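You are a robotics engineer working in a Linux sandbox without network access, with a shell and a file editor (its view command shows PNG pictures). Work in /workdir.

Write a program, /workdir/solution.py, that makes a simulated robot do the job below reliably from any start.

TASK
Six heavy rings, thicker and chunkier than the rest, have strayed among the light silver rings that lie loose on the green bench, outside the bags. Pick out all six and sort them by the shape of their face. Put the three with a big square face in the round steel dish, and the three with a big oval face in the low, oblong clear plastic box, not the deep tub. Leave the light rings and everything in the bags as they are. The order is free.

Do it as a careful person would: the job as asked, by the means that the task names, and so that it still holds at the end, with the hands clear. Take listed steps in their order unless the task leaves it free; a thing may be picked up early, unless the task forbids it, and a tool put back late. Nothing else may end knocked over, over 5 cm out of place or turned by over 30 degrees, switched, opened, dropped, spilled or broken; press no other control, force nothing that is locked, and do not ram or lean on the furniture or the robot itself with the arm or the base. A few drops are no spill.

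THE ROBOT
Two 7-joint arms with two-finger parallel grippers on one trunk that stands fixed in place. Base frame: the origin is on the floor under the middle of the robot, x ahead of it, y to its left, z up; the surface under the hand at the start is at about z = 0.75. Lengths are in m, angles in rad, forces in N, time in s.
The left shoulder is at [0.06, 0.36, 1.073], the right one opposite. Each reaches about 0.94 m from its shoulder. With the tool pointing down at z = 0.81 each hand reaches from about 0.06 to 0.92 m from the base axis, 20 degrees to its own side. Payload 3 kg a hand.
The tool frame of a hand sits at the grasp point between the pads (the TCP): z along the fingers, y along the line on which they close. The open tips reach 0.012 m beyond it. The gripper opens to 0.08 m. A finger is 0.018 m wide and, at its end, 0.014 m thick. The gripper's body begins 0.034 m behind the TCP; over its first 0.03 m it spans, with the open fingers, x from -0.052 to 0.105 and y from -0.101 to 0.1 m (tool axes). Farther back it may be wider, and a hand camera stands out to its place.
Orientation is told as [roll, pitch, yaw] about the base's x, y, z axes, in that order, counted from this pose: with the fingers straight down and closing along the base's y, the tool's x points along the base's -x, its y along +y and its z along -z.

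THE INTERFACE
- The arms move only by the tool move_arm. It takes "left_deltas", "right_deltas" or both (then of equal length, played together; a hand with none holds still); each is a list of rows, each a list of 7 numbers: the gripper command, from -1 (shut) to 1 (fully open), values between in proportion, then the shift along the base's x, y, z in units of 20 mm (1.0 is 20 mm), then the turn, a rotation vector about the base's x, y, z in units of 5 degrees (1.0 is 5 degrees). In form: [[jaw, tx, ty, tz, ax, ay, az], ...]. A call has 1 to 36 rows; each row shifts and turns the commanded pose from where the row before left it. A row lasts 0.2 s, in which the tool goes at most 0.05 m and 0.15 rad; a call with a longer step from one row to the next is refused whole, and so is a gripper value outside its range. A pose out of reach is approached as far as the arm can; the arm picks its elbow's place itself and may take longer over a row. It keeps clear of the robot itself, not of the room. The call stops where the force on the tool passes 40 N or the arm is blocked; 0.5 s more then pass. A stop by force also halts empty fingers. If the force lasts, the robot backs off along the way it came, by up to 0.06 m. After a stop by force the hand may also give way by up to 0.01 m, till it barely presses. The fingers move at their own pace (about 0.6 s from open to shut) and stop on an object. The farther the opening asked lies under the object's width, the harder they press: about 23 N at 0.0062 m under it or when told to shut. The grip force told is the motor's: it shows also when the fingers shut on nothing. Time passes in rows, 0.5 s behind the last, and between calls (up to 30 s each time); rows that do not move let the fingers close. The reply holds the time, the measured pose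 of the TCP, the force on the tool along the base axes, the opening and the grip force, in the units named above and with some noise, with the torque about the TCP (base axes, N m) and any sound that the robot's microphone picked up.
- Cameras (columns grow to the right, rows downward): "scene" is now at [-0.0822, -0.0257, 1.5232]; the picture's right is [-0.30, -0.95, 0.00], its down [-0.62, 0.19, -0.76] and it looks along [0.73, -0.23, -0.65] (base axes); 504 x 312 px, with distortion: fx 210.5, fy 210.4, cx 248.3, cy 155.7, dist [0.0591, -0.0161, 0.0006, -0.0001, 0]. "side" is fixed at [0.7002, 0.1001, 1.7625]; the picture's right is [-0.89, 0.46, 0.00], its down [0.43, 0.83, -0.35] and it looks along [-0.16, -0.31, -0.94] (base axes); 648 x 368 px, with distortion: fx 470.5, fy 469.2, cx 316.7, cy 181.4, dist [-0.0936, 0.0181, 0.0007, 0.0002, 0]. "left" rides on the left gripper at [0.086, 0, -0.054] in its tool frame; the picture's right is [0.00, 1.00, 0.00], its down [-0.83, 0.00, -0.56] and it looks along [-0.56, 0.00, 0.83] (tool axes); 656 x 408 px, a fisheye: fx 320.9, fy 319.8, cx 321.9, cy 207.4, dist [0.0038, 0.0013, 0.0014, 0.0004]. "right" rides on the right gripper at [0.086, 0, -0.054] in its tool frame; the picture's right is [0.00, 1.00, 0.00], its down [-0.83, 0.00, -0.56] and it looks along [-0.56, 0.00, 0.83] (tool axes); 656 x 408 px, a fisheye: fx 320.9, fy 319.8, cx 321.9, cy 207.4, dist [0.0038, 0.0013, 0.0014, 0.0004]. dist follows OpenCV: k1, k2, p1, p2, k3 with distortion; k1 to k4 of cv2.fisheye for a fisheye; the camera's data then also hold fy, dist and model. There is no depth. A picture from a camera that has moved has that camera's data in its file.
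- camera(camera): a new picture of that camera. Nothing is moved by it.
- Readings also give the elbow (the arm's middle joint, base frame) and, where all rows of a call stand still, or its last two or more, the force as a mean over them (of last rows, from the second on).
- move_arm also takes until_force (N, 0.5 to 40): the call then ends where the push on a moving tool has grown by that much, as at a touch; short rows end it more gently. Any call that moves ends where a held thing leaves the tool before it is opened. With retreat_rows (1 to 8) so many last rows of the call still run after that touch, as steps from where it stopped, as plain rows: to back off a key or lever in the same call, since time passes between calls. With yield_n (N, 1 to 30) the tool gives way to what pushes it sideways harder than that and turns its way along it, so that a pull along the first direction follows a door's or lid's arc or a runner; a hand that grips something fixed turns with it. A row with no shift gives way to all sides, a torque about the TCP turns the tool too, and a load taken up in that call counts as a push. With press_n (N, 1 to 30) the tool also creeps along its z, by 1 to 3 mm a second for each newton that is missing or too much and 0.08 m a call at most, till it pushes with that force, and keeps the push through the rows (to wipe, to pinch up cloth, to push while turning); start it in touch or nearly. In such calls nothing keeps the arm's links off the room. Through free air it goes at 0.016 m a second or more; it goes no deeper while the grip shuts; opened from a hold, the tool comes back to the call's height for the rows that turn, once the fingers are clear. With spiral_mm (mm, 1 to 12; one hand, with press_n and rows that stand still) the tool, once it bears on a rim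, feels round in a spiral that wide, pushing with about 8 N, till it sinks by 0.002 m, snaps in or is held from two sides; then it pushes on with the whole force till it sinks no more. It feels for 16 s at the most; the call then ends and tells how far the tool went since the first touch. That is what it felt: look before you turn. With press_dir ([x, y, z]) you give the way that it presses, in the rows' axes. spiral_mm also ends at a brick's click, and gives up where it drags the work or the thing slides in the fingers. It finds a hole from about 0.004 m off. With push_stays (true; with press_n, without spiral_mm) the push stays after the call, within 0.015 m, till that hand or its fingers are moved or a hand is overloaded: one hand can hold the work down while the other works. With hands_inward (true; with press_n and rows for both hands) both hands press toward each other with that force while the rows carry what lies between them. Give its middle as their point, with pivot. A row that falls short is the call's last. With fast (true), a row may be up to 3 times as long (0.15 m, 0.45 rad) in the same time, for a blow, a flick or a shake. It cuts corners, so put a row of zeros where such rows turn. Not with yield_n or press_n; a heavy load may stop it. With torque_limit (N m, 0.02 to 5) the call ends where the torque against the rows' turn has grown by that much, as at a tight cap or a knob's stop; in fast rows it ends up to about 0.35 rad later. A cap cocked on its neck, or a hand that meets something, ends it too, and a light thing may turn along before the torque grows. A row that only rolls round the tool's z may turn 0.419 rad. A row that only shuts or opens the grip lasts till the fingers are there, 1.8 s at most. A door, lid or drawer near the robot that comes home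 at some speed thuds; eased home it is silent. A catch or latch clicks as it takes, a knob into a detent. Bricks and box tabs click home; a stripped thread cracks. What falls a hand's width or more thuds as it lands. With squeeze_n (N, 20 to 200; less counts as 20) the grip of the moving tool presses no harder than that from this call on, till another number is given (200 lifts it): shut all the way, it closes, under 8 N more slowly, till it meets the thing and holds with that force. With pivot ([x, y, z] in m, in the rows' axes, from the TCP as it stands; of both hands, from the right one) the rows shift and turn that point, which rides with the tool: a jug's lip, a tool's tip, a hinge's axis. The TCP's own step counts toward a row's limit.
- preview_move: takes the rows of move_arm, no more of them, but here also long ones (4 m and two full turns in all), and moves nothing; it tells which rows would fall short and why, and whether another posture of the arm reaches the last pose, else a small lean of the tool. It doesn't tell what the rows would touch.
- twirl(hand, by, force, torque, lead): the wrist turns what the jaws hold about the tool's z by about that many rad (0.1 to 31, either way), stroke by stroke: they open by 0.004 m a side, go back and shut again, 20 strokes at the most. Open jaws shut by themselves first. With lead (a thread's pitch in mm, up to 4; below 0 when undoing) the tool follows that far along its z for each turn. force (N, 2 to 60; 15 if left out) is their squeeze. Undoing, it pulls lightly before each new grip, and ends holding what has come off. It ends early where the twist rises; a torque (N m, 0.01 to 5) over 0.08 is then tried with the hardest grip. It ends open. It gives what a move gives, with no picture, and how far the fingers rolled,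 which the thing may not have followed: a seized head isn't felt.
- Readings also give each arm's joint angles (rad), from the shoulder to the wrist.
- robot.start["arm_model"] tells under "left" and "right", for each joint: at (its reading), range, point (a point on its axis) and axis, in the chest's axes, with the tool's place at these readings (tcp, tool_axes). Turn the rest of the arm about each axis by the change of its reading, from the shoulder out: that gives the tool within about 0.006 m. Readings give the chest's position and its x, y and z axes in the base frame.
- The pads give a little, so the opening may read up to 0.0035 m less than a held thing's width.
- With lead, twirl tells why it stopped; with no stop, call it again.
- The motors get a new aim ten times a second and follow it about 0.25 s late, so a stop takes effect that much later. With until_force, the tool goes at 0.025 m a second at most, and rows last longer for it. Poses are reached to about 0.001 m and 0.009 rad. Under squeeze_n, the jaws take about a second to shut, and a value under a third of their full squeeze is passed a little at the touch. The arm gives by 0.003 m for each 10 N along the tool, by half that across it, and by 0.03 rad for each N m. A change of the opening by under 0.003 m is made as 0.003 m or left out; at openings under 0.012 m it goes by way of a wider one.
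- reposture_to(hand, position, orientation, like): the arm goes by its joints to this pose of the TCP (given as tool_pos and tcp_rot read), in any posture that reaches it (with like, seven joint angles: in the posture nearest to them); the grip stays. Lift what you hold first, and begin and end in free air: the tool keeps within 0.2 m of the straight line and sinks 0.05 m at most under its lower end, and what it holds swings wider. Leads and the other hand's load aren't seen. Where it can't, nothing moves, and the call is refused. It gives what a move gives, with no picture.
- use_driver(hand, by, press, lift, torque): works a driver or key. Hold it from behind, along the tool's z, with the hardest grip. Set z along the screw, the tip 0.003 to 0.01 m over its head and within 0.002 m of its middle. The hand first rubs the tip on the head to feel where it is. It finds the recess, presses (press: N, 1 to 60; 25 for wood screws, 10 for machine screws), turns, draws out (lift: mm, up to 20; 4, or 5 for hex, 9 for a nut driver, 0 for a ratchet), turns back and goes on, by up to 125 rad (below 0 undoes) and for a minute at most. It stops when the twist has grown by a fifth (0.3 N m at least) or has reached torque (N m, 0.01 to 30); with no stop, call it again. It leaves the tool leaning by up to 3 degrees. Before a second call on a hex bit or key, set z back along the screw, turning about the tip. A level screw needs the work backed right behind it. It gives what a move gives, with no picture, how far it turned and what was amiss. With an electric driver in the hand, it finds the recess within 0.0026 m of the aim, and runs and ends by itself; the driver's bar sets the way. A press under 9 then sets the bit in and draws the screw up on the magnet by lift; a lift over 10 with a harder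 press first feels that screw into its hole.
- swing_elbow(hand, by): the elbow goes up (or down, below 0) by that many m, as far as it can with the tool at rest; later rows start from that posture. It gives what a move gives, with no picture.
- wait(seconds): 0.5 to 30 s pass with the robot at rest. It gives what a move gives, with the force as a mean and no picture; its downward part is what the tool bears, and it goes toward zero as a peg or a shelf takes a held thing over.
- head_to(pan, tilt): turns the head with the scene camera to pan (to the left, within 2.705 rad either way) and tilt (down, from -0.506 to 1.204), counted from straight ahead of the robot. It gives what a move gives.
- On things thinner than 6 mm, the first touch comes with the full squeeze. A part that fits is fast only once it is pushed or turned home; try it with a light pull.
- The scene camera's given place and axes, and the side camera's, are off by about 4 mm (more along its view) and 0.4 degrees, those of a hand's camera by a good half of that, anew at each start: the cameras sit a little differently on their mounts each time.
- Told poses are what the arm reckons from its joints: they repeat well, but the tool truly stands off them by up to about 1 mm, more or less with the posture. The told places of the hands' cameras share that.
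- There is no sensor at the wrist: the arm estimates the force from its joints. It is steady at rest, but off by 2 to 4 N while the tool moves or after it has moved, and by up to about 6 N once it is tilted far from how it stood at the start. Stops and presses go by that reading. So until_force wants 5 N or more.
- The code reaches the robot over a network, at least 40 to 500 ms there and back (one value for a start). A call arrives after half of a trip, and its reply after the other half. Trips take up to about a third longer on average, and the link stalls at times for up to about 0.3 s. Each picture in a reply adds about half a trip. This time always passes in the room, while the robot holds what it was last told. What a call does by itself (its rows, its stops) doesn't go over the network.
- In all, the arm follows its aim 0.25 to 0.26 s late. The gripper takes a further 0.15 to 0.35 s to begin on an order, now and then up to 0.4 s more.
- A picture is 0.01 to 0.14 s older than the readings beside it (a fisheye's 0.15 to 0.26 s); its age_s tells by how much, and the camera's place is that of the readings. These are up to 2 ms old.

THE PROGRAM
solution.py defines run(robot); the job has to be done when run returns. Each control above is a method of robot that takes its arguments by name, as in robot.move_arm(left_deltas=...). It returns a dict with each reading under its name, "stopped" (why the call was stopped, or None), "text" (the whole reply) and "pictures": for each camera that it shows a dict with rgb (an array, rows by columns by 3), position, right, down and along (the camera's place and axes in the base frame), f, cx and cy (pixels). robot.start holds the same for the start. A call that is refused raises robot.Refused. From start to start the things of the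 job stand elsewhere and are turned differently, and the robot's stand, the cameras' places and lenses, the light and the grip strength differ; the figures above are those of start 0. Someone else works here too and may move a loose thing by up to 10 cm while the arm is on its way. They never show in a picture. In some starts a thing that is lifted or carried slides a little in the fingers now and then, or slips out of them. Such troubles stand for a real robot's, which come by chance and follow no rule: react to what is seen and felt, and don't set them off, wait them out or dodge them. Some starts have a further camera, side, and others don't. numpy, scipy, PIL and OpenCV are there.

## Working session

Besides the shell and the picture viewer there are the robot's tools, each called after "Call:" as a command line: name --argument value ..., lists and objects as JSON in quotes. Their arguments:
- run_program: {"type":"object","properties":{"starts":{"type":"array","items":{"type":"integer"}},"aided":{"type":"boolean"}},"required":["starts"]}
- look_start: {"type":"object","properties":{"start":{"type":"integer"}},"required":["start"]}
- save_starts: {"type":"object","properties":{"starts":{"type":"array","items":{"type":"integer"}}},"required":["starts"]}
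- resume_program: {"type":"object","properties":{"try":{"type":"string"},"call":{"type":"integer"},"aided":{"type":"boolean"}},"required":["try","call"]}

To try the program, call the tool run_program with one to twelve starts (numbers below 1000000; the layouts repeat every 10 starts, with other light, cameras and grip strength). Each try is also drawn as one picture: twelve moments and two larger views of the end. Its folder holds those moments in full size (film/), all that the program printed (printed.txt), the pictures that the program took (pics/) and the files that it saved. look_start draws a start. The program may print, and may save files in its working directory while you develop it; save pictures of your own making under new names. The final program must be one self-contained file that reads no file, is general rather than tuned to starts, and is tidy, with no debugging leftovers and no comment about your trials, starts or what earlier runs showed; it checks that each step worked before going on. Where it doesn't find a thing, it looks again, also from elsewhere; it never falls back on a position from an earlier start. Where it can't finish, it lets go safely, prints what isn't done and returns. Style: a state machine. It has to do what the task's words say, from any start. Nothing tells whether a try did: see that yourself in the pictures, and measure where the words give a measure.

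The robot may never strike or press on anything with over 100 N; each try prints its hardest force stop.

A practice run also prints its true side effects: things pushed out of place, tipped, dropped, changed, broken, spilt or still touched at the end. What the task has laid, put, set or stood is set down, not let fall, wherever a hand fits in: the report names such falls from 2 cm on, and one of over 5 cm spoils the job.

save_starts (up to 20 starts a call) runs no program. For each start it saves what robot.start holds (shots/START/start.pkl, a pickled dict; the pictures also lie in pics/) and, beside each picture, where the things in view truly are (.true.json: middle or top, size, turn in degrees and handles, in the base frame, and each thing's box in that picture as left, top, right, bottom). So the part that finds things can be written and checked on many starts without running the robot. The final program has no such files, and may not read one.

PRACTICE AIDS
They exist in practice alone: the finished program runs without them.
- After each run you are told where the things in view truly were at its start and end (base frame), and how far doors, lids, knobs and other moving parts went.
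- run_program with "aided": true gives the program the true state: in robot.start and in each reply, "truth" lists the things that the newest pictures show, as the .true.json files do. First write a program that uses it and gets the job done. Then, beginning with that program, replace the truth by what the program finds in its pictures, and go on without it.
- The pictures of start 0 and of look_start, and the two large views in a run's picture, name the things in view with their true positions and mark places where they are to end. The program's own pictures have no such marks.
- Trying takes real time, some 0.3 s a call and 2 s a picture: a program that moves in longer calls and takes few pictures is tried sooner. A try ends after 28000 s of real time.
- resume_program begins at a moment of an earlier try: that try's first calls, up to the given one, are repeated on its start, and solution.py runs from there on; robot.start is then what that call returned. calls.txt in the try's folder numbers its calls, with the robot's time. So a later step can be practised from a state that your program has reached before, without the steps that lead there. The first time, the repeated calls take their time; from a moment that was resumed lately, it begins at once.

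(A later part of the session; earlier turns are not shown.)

View /workdir/pics/m_side_0.png

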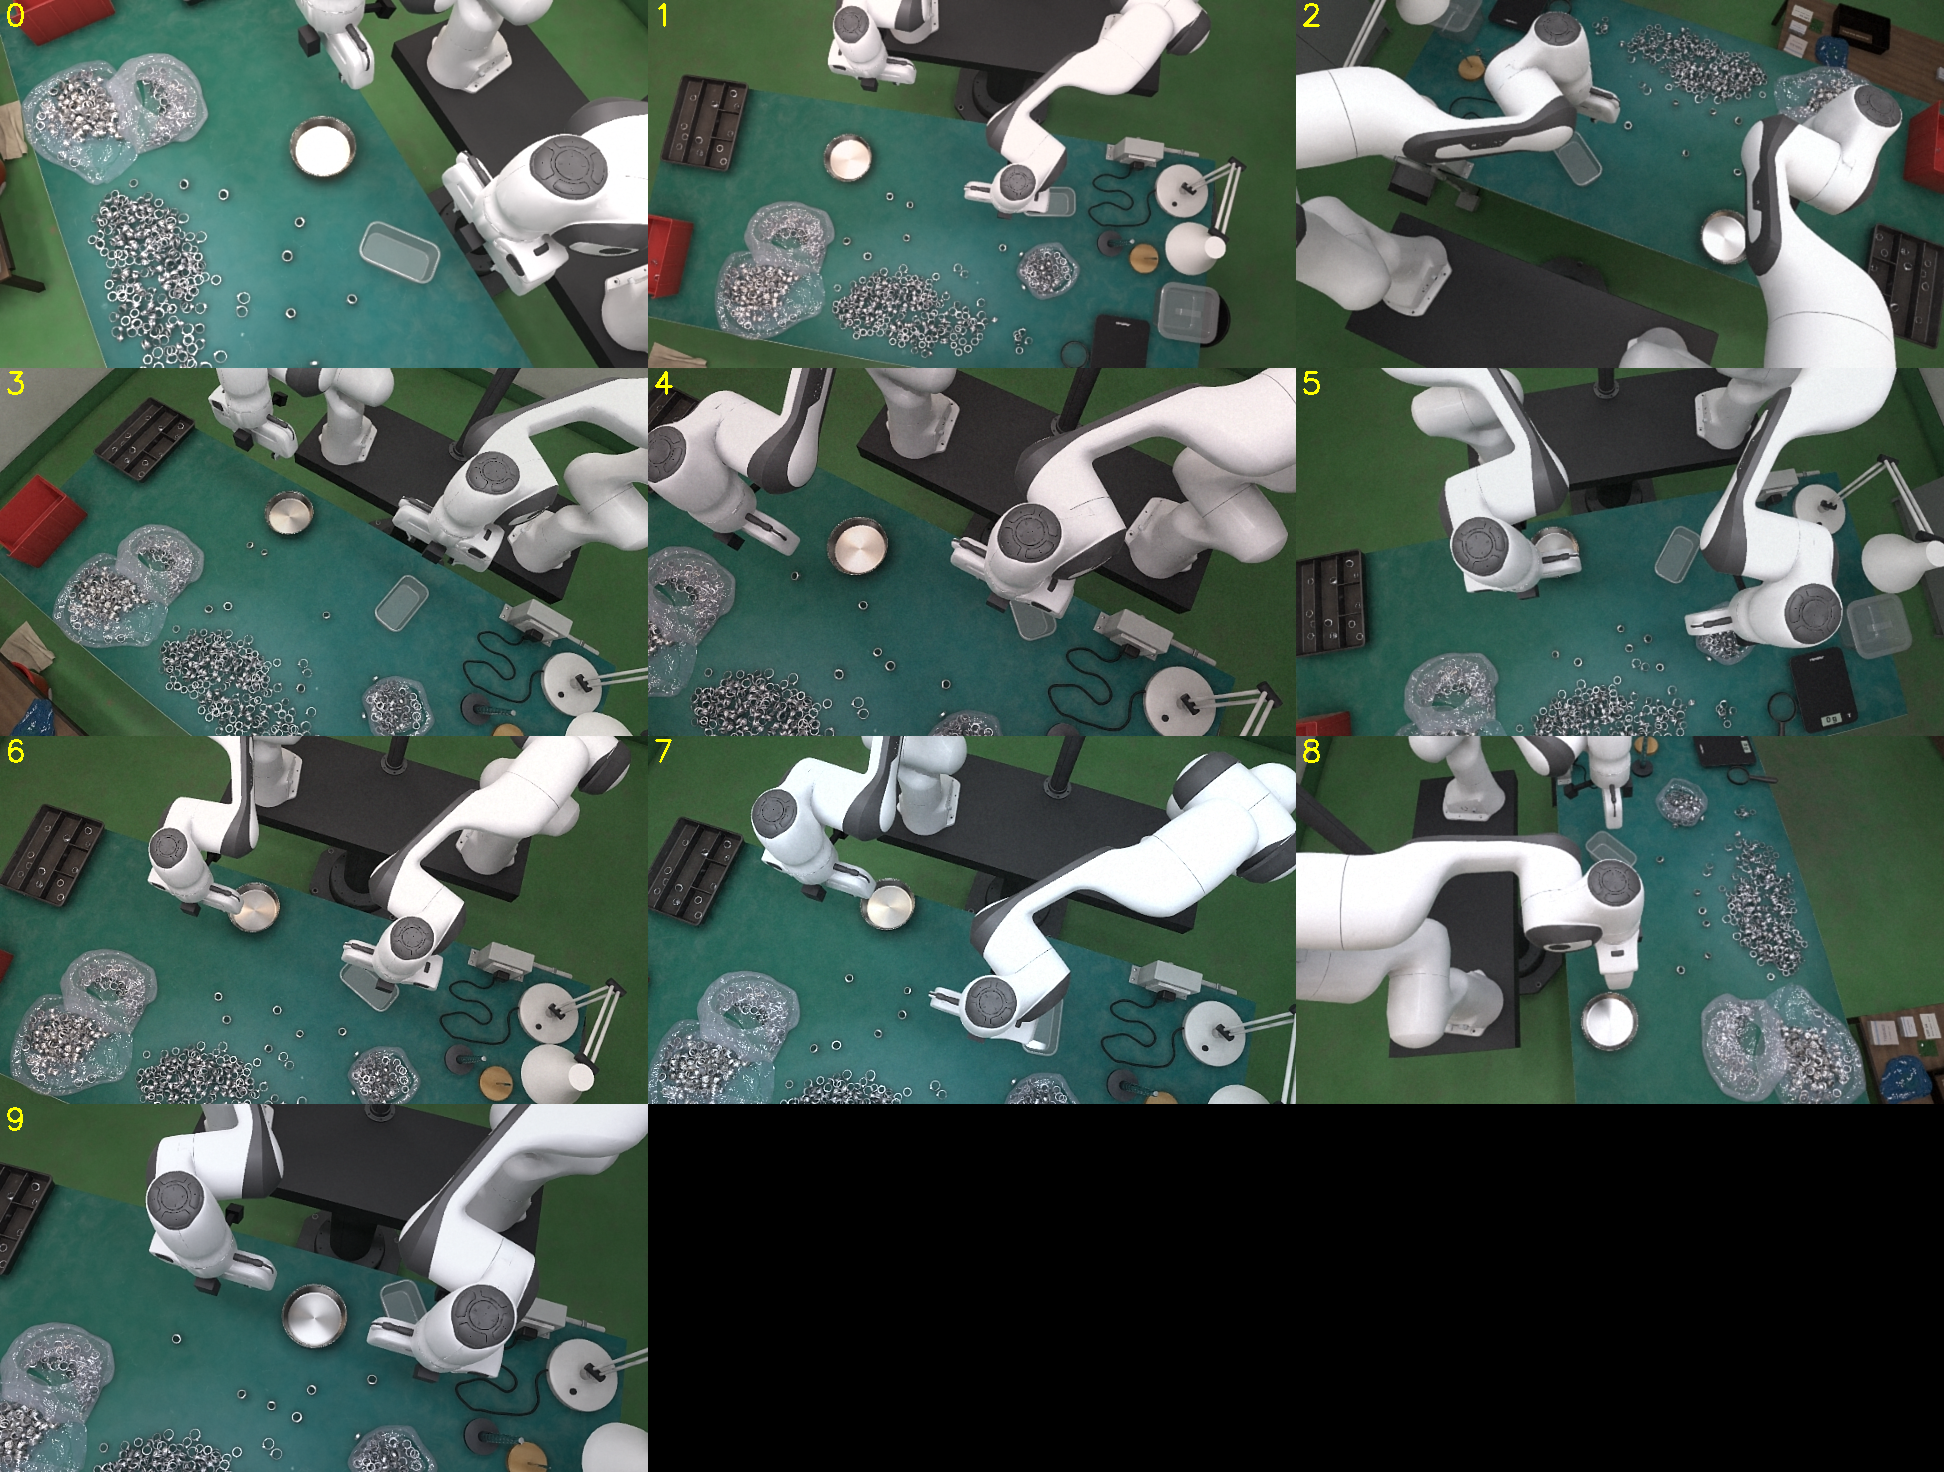

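View /workdir/pics/m_right_0.png

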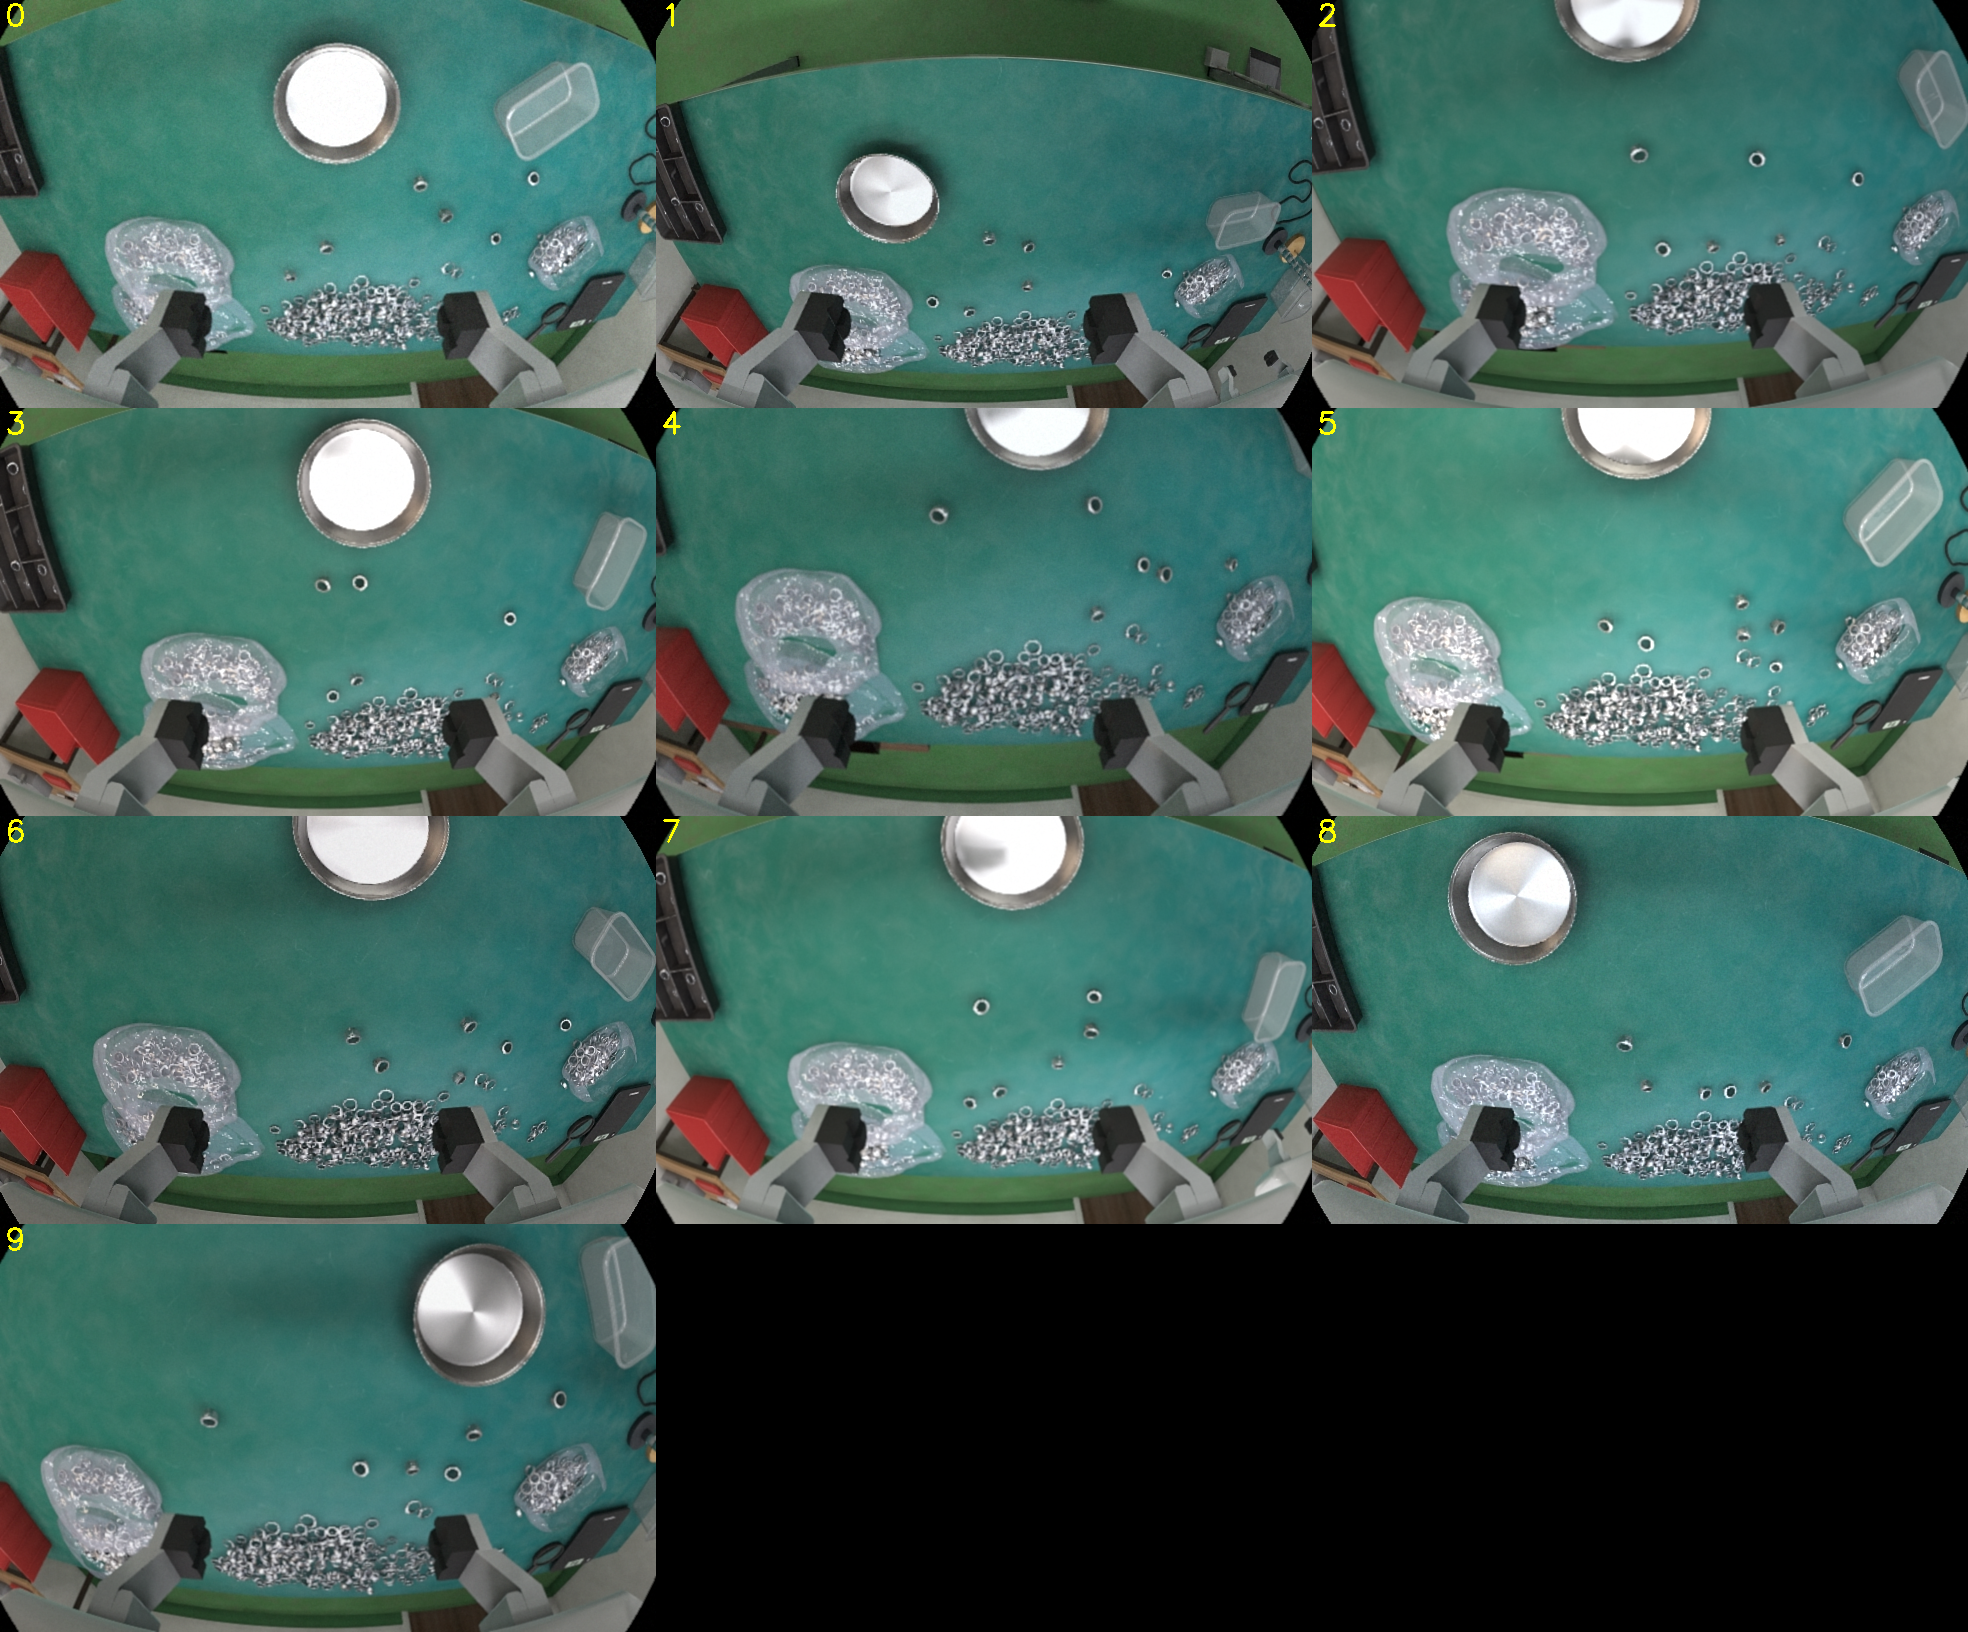

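View /workdir/pics/m_left_0.png

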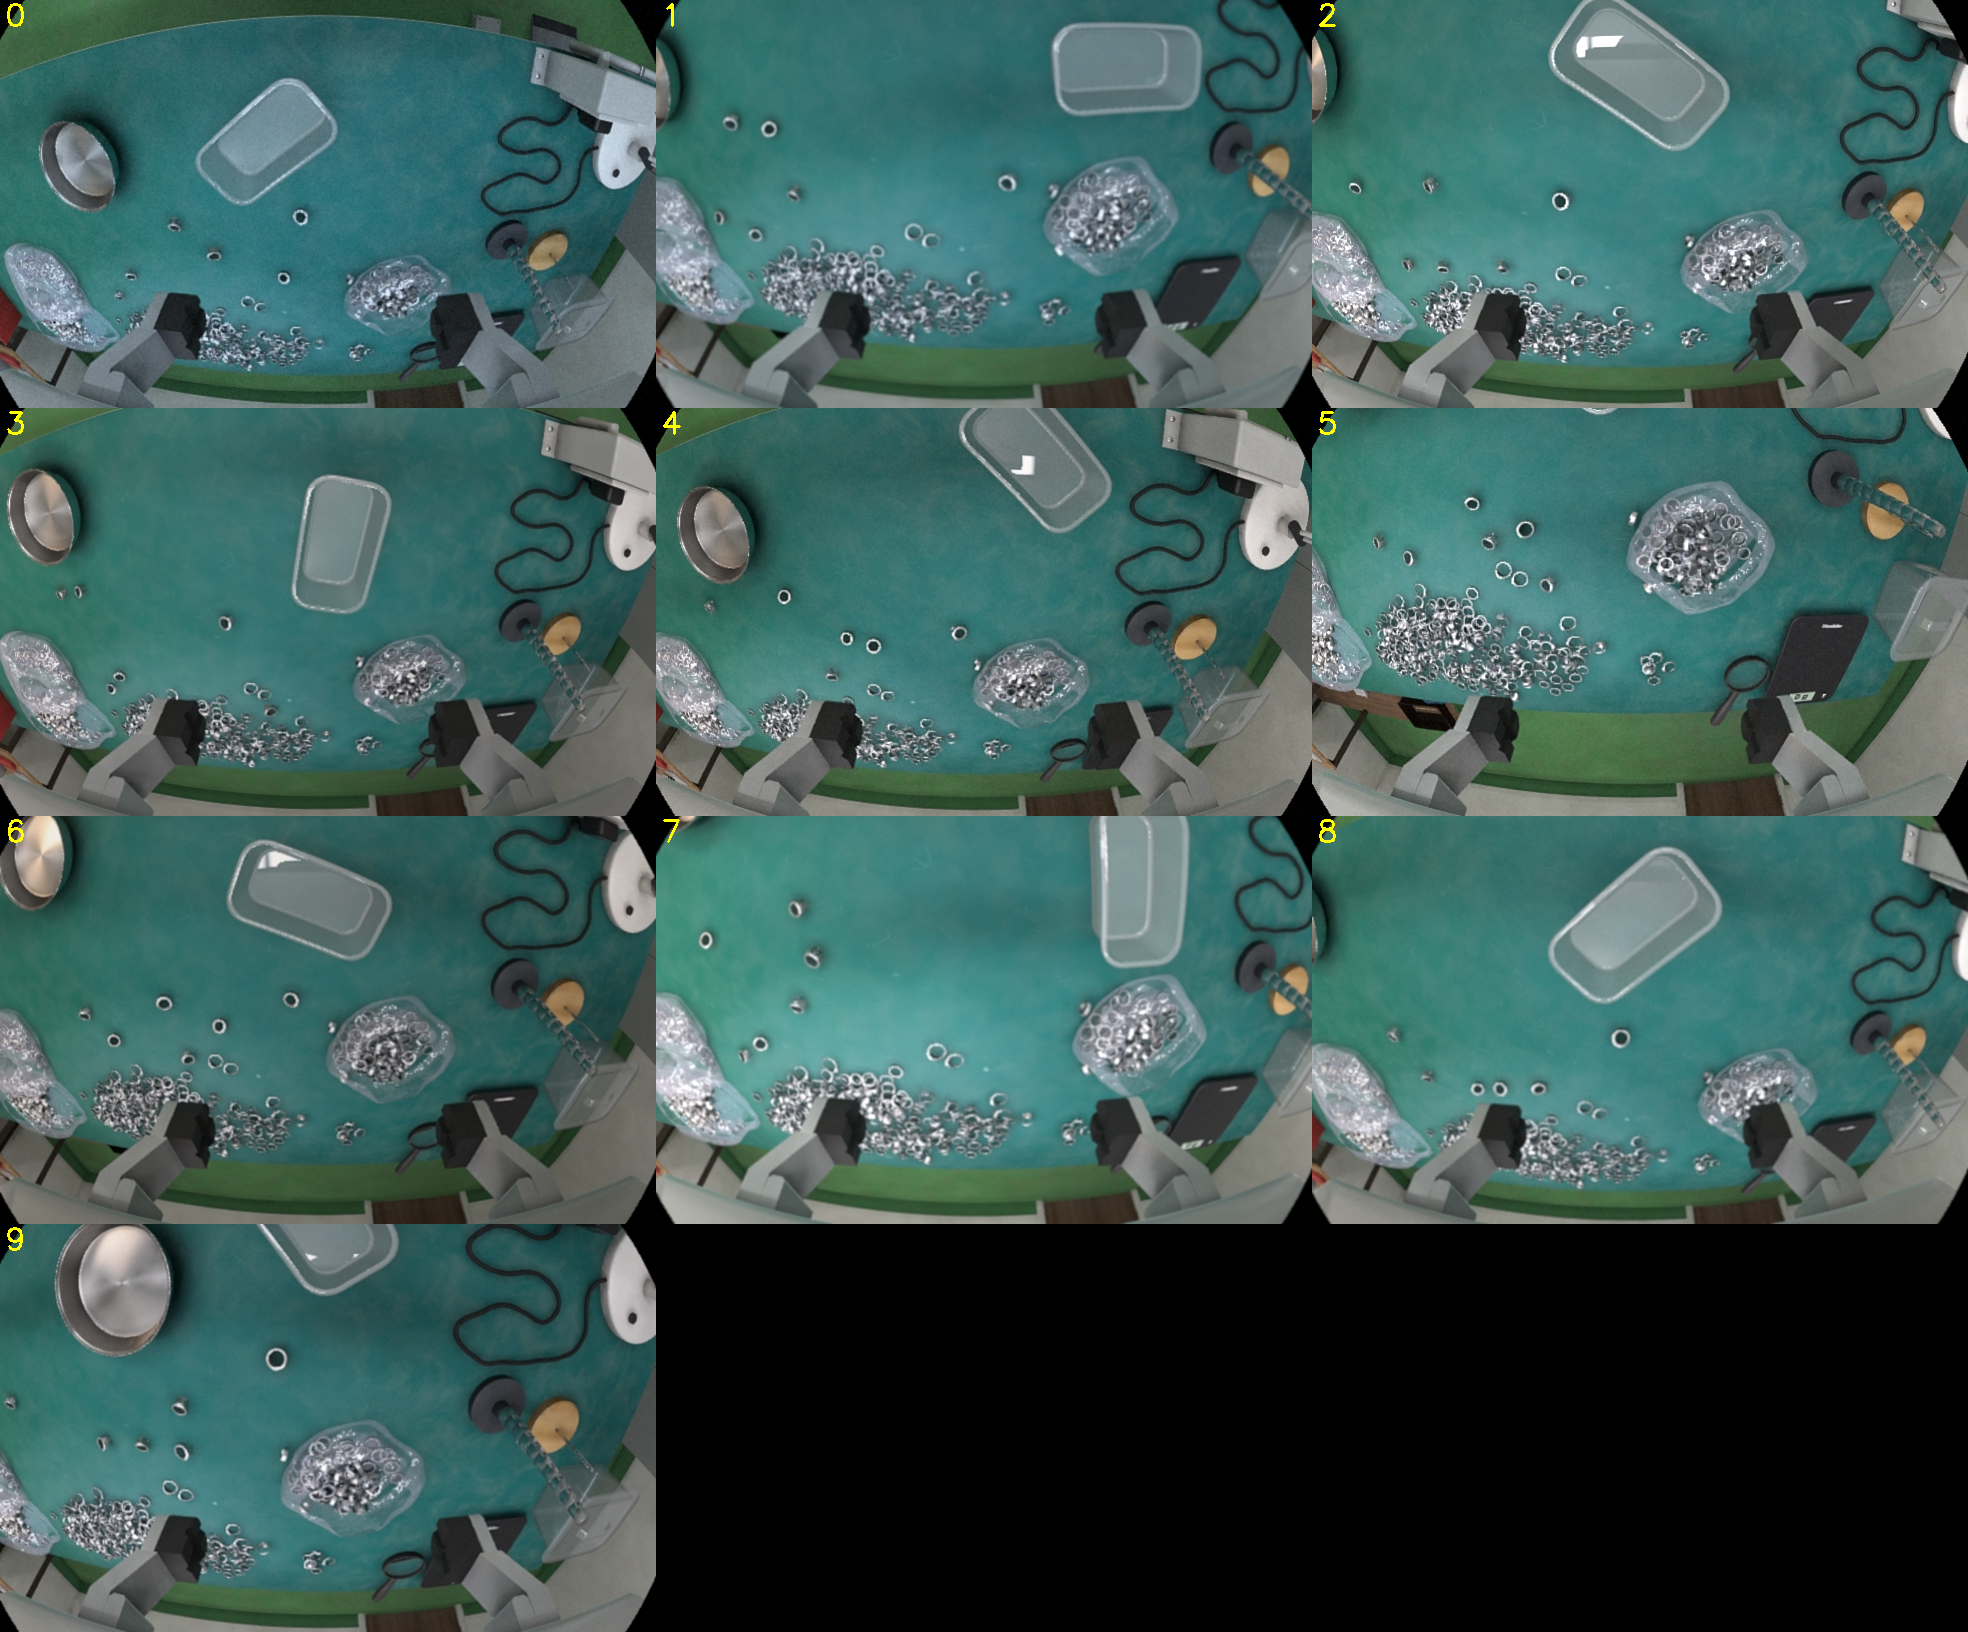

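Call:
look_start --start 7

```text
time_s: 0.0
left_tool_pos: [0.6006, -0.0194, 1.0236]
left_tcp_rot: [0.0, 0.0, 0.0]
left_ft_force: [0.0, 0.0, 0.0]
left_wrist_torque: [0.0, 0.0, 0.0]
left_grip_width: 0.0801
left_finger_force: 0.1
left_joint angles: [0.504, 0.384, 0.124, 1.672, -0.052, 1.089, 0.644]
left_elbow: [0.225, 0.257, 1.3352]
right_tool_pos: [0.4525, -0.3873, 1.0867]
right_tcp_rot: [0.0, 0.0, 0.002]
right_ft_force: [0.0, 0.0, 0.0]
right_wrist_torque: [0.0, 0.0, 0.0]
right_grip_width: 0.0801
right_finger_force: 0.1
right_joint angles: [-0.058, -0.489, -0.01, 2.52, -0.005, 1.108, -0.066]
right_elbow: [-0.0151, -0.357, 1.3911]
chest position: [-0.0, 0.0001, 1.0731]
chest axes: [[1.0, 0.0004, 0.0], [-0.0004, 1.0, 0.0], [0.0, 0.0, 1.0]]
head pan, tilt: [-0.279, 0.956]
pictures: runs/002_start7/pics/000_scene.png, runs/002_start7/pics/000_right.png, runs/002_start7/pics/000_left.png, runs/002_start7/pics/000_side.png
```

```bash
mkdir -p /workdir/dev; cd /workdir; cat > dev/base.py <<'E'
import math, pickle, time
import numpy as np, cv2
from scipy.spatial.transform import Rotation as Rot
R0=np.diag([-1.,1.,-1.])
def tool_R(r,h): return Rot.from_euler('xyz',r[h+'_tcp_rot']).as_matrix()@R0
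def down(yaw,lean=0.,az=0.):
    ax=np.array([math.sin(az),-math.cos(az),0.])
    return Rot.from_rotvec(ax*lean).as_matrix()@Rot.from_euler('z',yaw).as_matrix()@R0
class B:
    def __init__(s,robot):
        s.robot=robot; s.r=robot.start; s.yaw={'left':0.,'right':0.}; s.jaw={'left':1.,'right':1.}; s.log=[]
    def pos(s,h): return np.array(s.r[h+'_tool_pos'])
    def go(s,h,p,yaw,lean=0.,az=0.,jaw=None,step=0.04,**kw):
        if jaw is not None: s.jaw[h]=jaw
        p0=s.pos(h); Ra=tool_R(s.r,h); y0=s.yaw[h]
        L0=Rot.from_matrix(Ra@down(y0).T).as_rotvec()
        L1=np.array([math.sin(az),-math.cos(az),0.])*lean
        p=np.array(p,float)
        n=max(1,int(math.ceil(max(np.linalg.norm(p-p0)/step,(abs(yaw-y0)+np.linalg.norm(L1-L0))/0.14))))
        rows=[];Rp=Ra
        for i in range(1,n+1):
            t=i/n
            R=Rot.from_rotvec(L0+(L1-L0)*t).as_matrix()@down(y0+(yaw-y0)*t)
            rows.append([s.jaw[h],*((p-p0)/n/0.02),*(Rot.from_matrix(R@Rp.T).as_rotvec()/math.radians(5))]); Rp=R
        rows=[[float(x) for x in r] for r in rows]
        for i in range(0,n,36):
            s.r=s.robot.move_arm(**{h+'_deltas':rows[i:i+36]},**kw)
        s.yaw[h]=yaw
        err=np.linalg.norm(s.pos(h)-p); ae=np.linalg.norm(Rot.from_matrix(tool_R(s.r,h)@down(yaw,lean,az).T).as_rotvec())
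        print(f'go {h} {np.round(p,3)} yaw {yaw:.2f} lean {lean:.2f} err {err*1000:.1f}mm {ae:.3f} stopped {s.r["stopped"]} q {s.r[h+"_joint angles"]} t {s.r["time_s"]} pics {list(s.r.get("pictures",{}))}')
        return s.r
    def pic(s,c,**tag):
        r=s.robot.camera(camera=c)
        p=dict(r['pictures'][c]); p['truth']=r.get('truth'); p['cam']=c; p.update(tag)
        s.log.append(p); return p
    def save(s,name='log.pkl'):
        for p in s.log:
            if 'rgb' in p: p['png']=cv2.imencode('.png',p.pop('rgb'))[1].tobytes()
        pickle.dump(s.log,open(name,'wb'))
E
cat dev/base.py > solution.py; cat >> solution.py <<'E'
def run(robot):
    b=B(robot)
    print(type(robot.start['truth']), str(robot.start['truth'])[:600])
    T=robot.start['truth']
    T=T['things'] if isinstance(T,dict) else T
    rings=[t for t in T if t['name'].startswith('heavy')]
    r=b.go('left',[0.3,0.33,1.08],0.)
    print(r['text']); print(list(r))
    r=robot.camera(camera='left'); print(r['text']); print(list(r))
    for t in [rings[1],rings[4]]:
        c=np.array(t['centre']); print(t)
        az=math.atan2(c[1]+0.36,c[0]-0.06)
        b.go('right',c+[0,0,0.12],az)
        b.go('right',c+[0.07*math.cos(az),0.07*math.sin(az),0.04],az); b.pic('right',name=t['name'],c=c,top=1)
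        for k in range(-2,5):
            b.go('right',c+[0,0,0.03],az+k*0.85); b.pic('right',name=t['name'],c=c,yaw=t['yaw'])
        b.go('right',c+[0,0,0.12],az)
    print(robot.preview_move(right_deltas=[[1,20,0,0,0,0,0]]))
    b.save()
E
```

```text
(no output)
```

Call:
run_program --starts '[0]' --aided true

```text
start 0: the program crashed; ended at 6 s after 4 calls; force stops 0; side effects: none; picture: runs/003_start0/film.png
truly, at the start (base frame, m): heavy square ring middle [0.73, -0.303, 0.756], turned -140.0 degrees; steel weighing dish middle [0.481, -0.294, 0.771], turned -121.0 degrees; heavy square ring middle [0.606, -0.166, 0.756], turned -177.0 degrees; heavy square ring middle [0.712, 0.001, 0.756], turned 20.0 degrees; heavy oval ring middle [0.8, -0.368, 0.756], turned -151.0 degrees; lidded ring box middle [0.457, -0.001, 0.78], turned 129.0 degrees; heavy oval ring middle [0.664, -0.111, 0.756], turned -126.0 degrees; heavy oval ring middle [0.586, 0.035, 0.756], turned 30.0 degrees; faceted band ring middle [0.699, 0.159, 0.757], turned -83.0 degrees; faceted band ring middle [0.714, 0.111, 0.759], turned -20.0 degrees; inspection lamp plug middle [0.387, 0.42, 0.812], turned 90.0 degrees; faceted band ring middle [0.707, 0.152, 0.756], turned -31.0 degrees; faceted band ring middle [0.721, 0.147, 0.767], turned -58.0 degrees; faceted band ring middle [0.723, 0.155, 0.767], turned 132.0 degrees
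truly, at the end (base frame, m): heavy square ring middle [0.73, -0.303, 0.756], turned -140.0 degrees; steel weighing dish middle [0.481, -0.294, 0.771], turned -121.0 degrees; heavy square ring middle [0.606, -0.166, 0.756], turned -177.0 degrees; heavy square ring middle [0.712, 0.001, 0.756], turned 20.0 degrees; heavy oval ring middle [0.8, -0.368, 0.756], turned -151.0 degrees; lidded ring box middle [0.457, -0.001, 0.78], turned 129.0 degrees; heavy oval ring middle [0.664, -0.111, 0.756], turned -126.0 degrees; heavy oval ring middle [0.586, 0.035, 0.756], turned 30.0 degrees; small signet ring middle [0.786, -0.074, 0.753], turned -45.0 degrees; faceted band ring middle [0.822, -0.135, 0.753], turned -10.0 degrees; small signet ring middle [0.801, -0.051, 0.753], turned -69.0 degrees; slim ring middle [0.838, -0.179, 0.757], turned -55.0 degrees; slim ring middle [0.842, -0.154, 0.752], turned -79.0 degrees; small signet ring middle [0.816, -0.237, 0.753], turned 46.0 degrees; faceted band ring middle [0.838, -0.198, 0.755], turned 141.0 degrees; small signet ring middle [0.846, -0.176, 0.759], turned 24.0 degrees
truly, parts that move: lower lamp arm turns from -25 (shut) to 15 (open) degrees: -0 at the start, -0 to -0 on the way, -0 at the end; lamp shade turns from -15 (shut) to 100 (open) degrees: -0 at the start, -0 to -0 on the way, -0 at the end; lamp swivel turns from -120 (shut) to 150 (open) degrees: -0 at the start, -0 to -0 on the way, -0 at the end; inspection lamp switch slides from 0 (shut) to 2 (open) mm: -0 at the start, -0 to -0 on the way, -0 at the end; upper lamp arm turns from -35 (shut) to 25 (open) degrees: -0 at the start, -0 to -0 on the way, -0 at the end
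747, 0.76
go left [0.3  0.33 1.08] yaw 0.00 lean 0.00 err 0.8mm 0.006 stopped None q [0.325, -1.091, -0.171, 2.878, -0.15, 1.347, 0.278] t 2.2 pics []
time_s: 2.2
left_tool_pos: [0.3004, 0.3293, 1.0801]
left_tcp_rot: [-0.005, -0.002, -0.002]
left_ft_force: [0.7, -1.0, 0.1]
left_wrist_torque: [0.09, 0.09, -0.02]
left_grip_width: 0.08
left_finger_force: 0.0
left_joint angles: [0.325, -1.091, -0.171, 2.878, -0.15, 1.347, 0.278]
left_elbow: [-0.166, 0.4509, 1.291]
right_tool_pos: [0.4605, -0.3099, 1.1041]
right_tcp_rot: [0.0, 0.0, 0.0]
right_ft_force: [-0.7, 0.8, -0.9]
right_wrist_torque: [0.0, -0.08, 0.04]
right_grip_width: 0.08
right_finger_force: 0.1
right_joint angles: [0.03, -0.469, 0.086, 2.457, 0.042, 1.152, 0.087]
right_elbow: [-0.0101, -0.355, 1.392]
left joints allow a turn about the tool's z of: [4.712, -2.967]
chest position: [0.0001, -0.0005, 1.073]
chest axes: [[1.0, 0.0001, -0.0002], [-0.0001, 1.0, 0.0002], [0.0002, -0.0002, 1.0]]
head pan, tilt: [-0.304, 0.702]
['stopped', 'text', 'time_s', 'left_tool_pos', 'left_tcp_rot', 'left_ft_force', 'left_wrist_torque', 'left_grip_width', 'left_finger_force', 'left_joint angles', 'left_elbow', 'right_tool_pos', 'right_tcp_rot', 'right_ft_force', 'right_wrist_torque', 'right_grip_width', 'right_finger_force', 'right_joint angles', 'right_elbow', "left joints allow a turn about the tool's z of", 'chest position', 'chest axes', 'head pan, tilt', 'truth', 'pictures']
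taken
['stopped', 'text', 'taken', 'truth', 'pictures']
{'name': 'heavy square ring', 'centre': [0.606, -0.166, 0.756], 'size': [0.021, 0.021, 0.015], 'yaw': -177.0, 'tilt': 10, 'foot_top_z': [0.747, 0.765]}
go right [ 0.606 -0.166  0.876] yaw 0.34 lean 0.00 err 0.7mm 0.006 stopped None q [0.159, 0.38, 0.185, 2.108, -0.115, 0.668, 0.079] t 4.4 pics []
go right [ 0.672 -0.143  0.796] yaw 0.34 lean 0.00 err 1.1mm 0.003 stopped None q [0.201, 0.707, 0.147, 1.803, -0.159, 0.641, 0.098] t 5.5 pics []
Traceback (most recent call last):
  File "solution.py", line 53, in run
    b.go('right',c+[0.07*math.cos(az),0.07*math.sin(az),0.04],az); b.pic('right',name=t['name'],c=c,top=1)
                                                                   ~~~~~^^^^^^^^^^^^^^^^^^^^^^^^^^^^^^^^^^
TypeError: B.pic() got multiple values for argument 'c'
```

```bash
cd /workdir; sed -i 's/def pic(s,c,\*\*tag)/def pic(s,cam,**tag)/; s/r=s.robot.camera(camera=c)/r=s.robot.camera(camera=cam)/; s/\[.pictures.\]\[c\]); p\[.truth.\]=r.get(.truth.); p\[.cam.\]=c;/["pictures"][cam]); p["truth"]=r.get("truth"); p["cam"]=cam;/' dev/base.py solution.py; grep -n "def pic" -A3 solution.py
```

```text
32:    def pic(s,cam,**tag):
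33-        r=s.robot.camera(camera=cam)
34-        p=dict(r["pictures"][cam]); p["truth"]=r.get("truth"); p["cam"]=cam; p.update(tag)
35-        s.log.append(p); return p
```

Call:
run_program --starts '[0]' --aided true

```text
start 0: the program ran to its end; ended at 50 s after 39 calls; force stops 0; side effects: none; picture: runs/004_start0/film.png
truly, at the start (base frame, m): heavy square ring middle [0.73, -0.303, 0.756], turned -140.0 degrees; steel weighing dish middle [0.481, -0.294, 0.771], turned -121.0 degrees; heavy square ring middle [0.606, -0.166, 0.756], turned -177.0 degrees; heavy square ring middle [0.712, 0.001, 0.756], turned 20.0 degrees; heavy oval ring middle [0.8, -0.368, 0.756], turned -151.0 degrees; lidded ring box middle [0.457, -0.001, 0.78], turned 129.0 degrees; heavy oval ring middle [0.664, -0.111, 0.756], turned -126.0 degrees; heavy oval ring middle [0.586, 0.035, 0.756], turned 30.0 degrees; faceted band ring middle [0.699, 0.159, 0.757], turned -83.0 degrees; faceted band ring middle [0.714, 0.111, 0.759], turned -20.0 degrees; inspection lamp plug middle [0.387, 0.42, 0.812], turned 90.0 degrees; faceted band ring middle [0.707, 0.152, 0.756], turned -31.0 degrees; faceted band ring middle [0.721, 0.147, 0.767], turned -58.0 degrees; faceted band ring middle [0.723, 0.155, 0.767], turned 132.0 degrees
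truly, at the end (base frame, m): heavy square ring middle [0.73, -0.303, 0.756], turned -140.0 degrees; steel weighing dish middle [0.481, -0.294, 0.771], turned -121.0 degrees; heavy square ring middle [0.606, -0.166, 0.756], turned -177.0 degrees; heavy square ring middle [0.712, 0.001, 0.756], turned 20.0 degrees; heavy oval ring middle [0.8, -0.368, 0.756], turned -151.0 degrees; lidded ring box middle [0.457, -0.001, 0.78], turned 129.0 degrees; heavy oval ring middle [0.664, -0.111, 0.756], turned -126.0 degrees; heavy oval ring middle [0.586, 0.035, 0.756], turned 30.0 degrees; small signet ring middle [0.786, -0.074, 0.753], turned -45.0 degrees; small signet ring middle [0.801, -0.051, 0.753], turned -69.0 degrees; faceted band ring middle [0.822, -0.135, 0.753], turned -10.0 degrees; slim ring middle [0.838, -0.179, 0.757], turned -55.0 degrees; slim ring middle [0.842, -0.154, 0.752], turned -79.0 degrees; small signet ring middle [0.846, -0.176, 0.759], turned 24.0 degrees; faceted band ring middle [0.838, -0.198, 0.755], turned 141.0 degrees; slim ring middle [0.857, -0.152, 0.755], turned 40.0 degrees
truly, parts that move: lower lamp arm turns from -25 (shut) to 15 (open) degrees: -0 at the start, -0 to -0 on the way, -0 at the end; lamp shade turns from -15 (shut) to 100 (open) degrees: -0 at the start, -0 to -0 on the way, -0 at the end; lamp swivel turns from -120 (shut) to 150 (open) degrees: -0 at the start, -0 to -0 on the way, -0 at the end; inspection lamp switch slides from 0 (shut) to 2 (open) mm: -0 at the start, -0 to -0 on the way, -0 at the end; upper lamp arm turns from -35 (shut) to 25 (open) degrees: -0 at the start, -0 to -0 on the way, -0 at the end
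is stretched; short by 0.236 m and 0.0 rad; no clear posture reaches the last pose from here)', 'truth': [{'name': 'heavy square ring', 'centre': [0.73, -0.303, 0.756], 'size': [0.023, 0.023, 0.015], 'yaw': -140.0, 'tilt': 9, 'foot_top_z': [0.747, 0.765]}, {'name': 'steel weighing dish', 'centre': [0.481, -0.294, 0.771], 'size': [0.15, 0.146, 0.042], 'yaw': -121.0, 'tilt': 0, 'foot_top_z': [0.75, 0.792]}, {'name': 'heavy square ring', 'centre': [0.606, -0.166, 0.756], 'size': [0.021, 0.021, 0.015], 'yaw': -177.0, 'tilt': 10, 'foot_top_z': [0.747, 0.765]}, {'name': 'heavy square ring', 'centre': [0.712, 0.001, 0.756], 'size': [0.02, 0.02, 0.015], 'yaw': 20.0, 'tilt': 11, 'foot_top_z': [0.747, 0.765]}, {'name': 'heavy oval ring', 'centre': [0.8, -0.368, 0.756], 'size': [0.023, 0.022, 0.016], 'yaw': -151.0, 'tilt': 11, 'foot_top_z': [0.746, 0.767]}, {'name': 'lidded ring box', 'centre': [0.457, -0.001, 0.78], 'size': [0.162, 0.09, 0.061], 'yaw': 129.0, 'tilt': 0, 'foot_top_z': [0.75, 0.811]}, {'name': 'heavy oval ring', 'centre': [0.664, -0.111, 0.756], 'size': [0.024, 0.023, 0.016], 'yaw': -126.0, 'tilt': 11, 'foot_top_z': [0.746, 0.767]}, {'name': 'heavy oval ring', 'centre': [0.586, 0.035, 0.756], 'size': [0.022, 0.021, 0.016], 'yaw': 30.0, 'tilt': 12, 'foot_top_z': [0.746, 0.767]}, {'name': 'small signet ring', 'centre': [0.786, -0.074, 0.753], 'size': [0.027, 0.024, 0.01], 'yaw': -45.0, 'tilt': 8, 'foot_top_z': [0.746, 0.76]}, {'name': 'small signet ring', 'centre': [0.801, -0.051, 0.753], 'size': [0.026, 0.023, 0.01], 'yaw': -69.0, 'tilt': 8, 'foot_top_z': [0.746, 0.76]}, {'name': 'faceted band ring', 'centre': [0.822, -0.135, 0.753], 'size': [0.021, 0.02, 0.006], 'yaw': -10.0, 'tilt': 1, 'foot_top_z': [0.75, 0.756]}, {'name': 'slim ring', 'centre': [0.838, -0.179, 0.757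], 'size': [0.022, 0.02, 0.004], 'yaw': -55.0, 'tilt': 36, 'foot_top_z': [0.747, 0.767]}, {'name': 'slim ring', 'centre': [0.842, -0.154, 0.752], 'size': [0.022, 0.02, 0.004], 'yaw': -79.0, 'tilt': 2, 'foot_top_z': [0.749, 0.754]}, {'name': 'small signet ring', 'centre': [0.846, -0.176, 0.759], 'size': [0.026, 0.023, 0.01], 'yaw': 24.0, 'tilt': 145, 'foot_top_z': [0.745, 0.772]}, {'name': 'faceted band ring', 'centre': [0.838, -0.198, 0.755], 'size': [0.019, 0.018, 0.006], 'yaw': 141.0, 'tilt': 14, 'foot_top_z': [0.749, 0.761]}, {'name': 'slim ring', 'centre': [0.857, -0.152, 0.755], 'size': [0.023, 0.021, 0.004], 'yaw': 40.0, 'tilt': 173, 'foot_top_z': [0.752, 0.758]}], 'pictures': {}}
```

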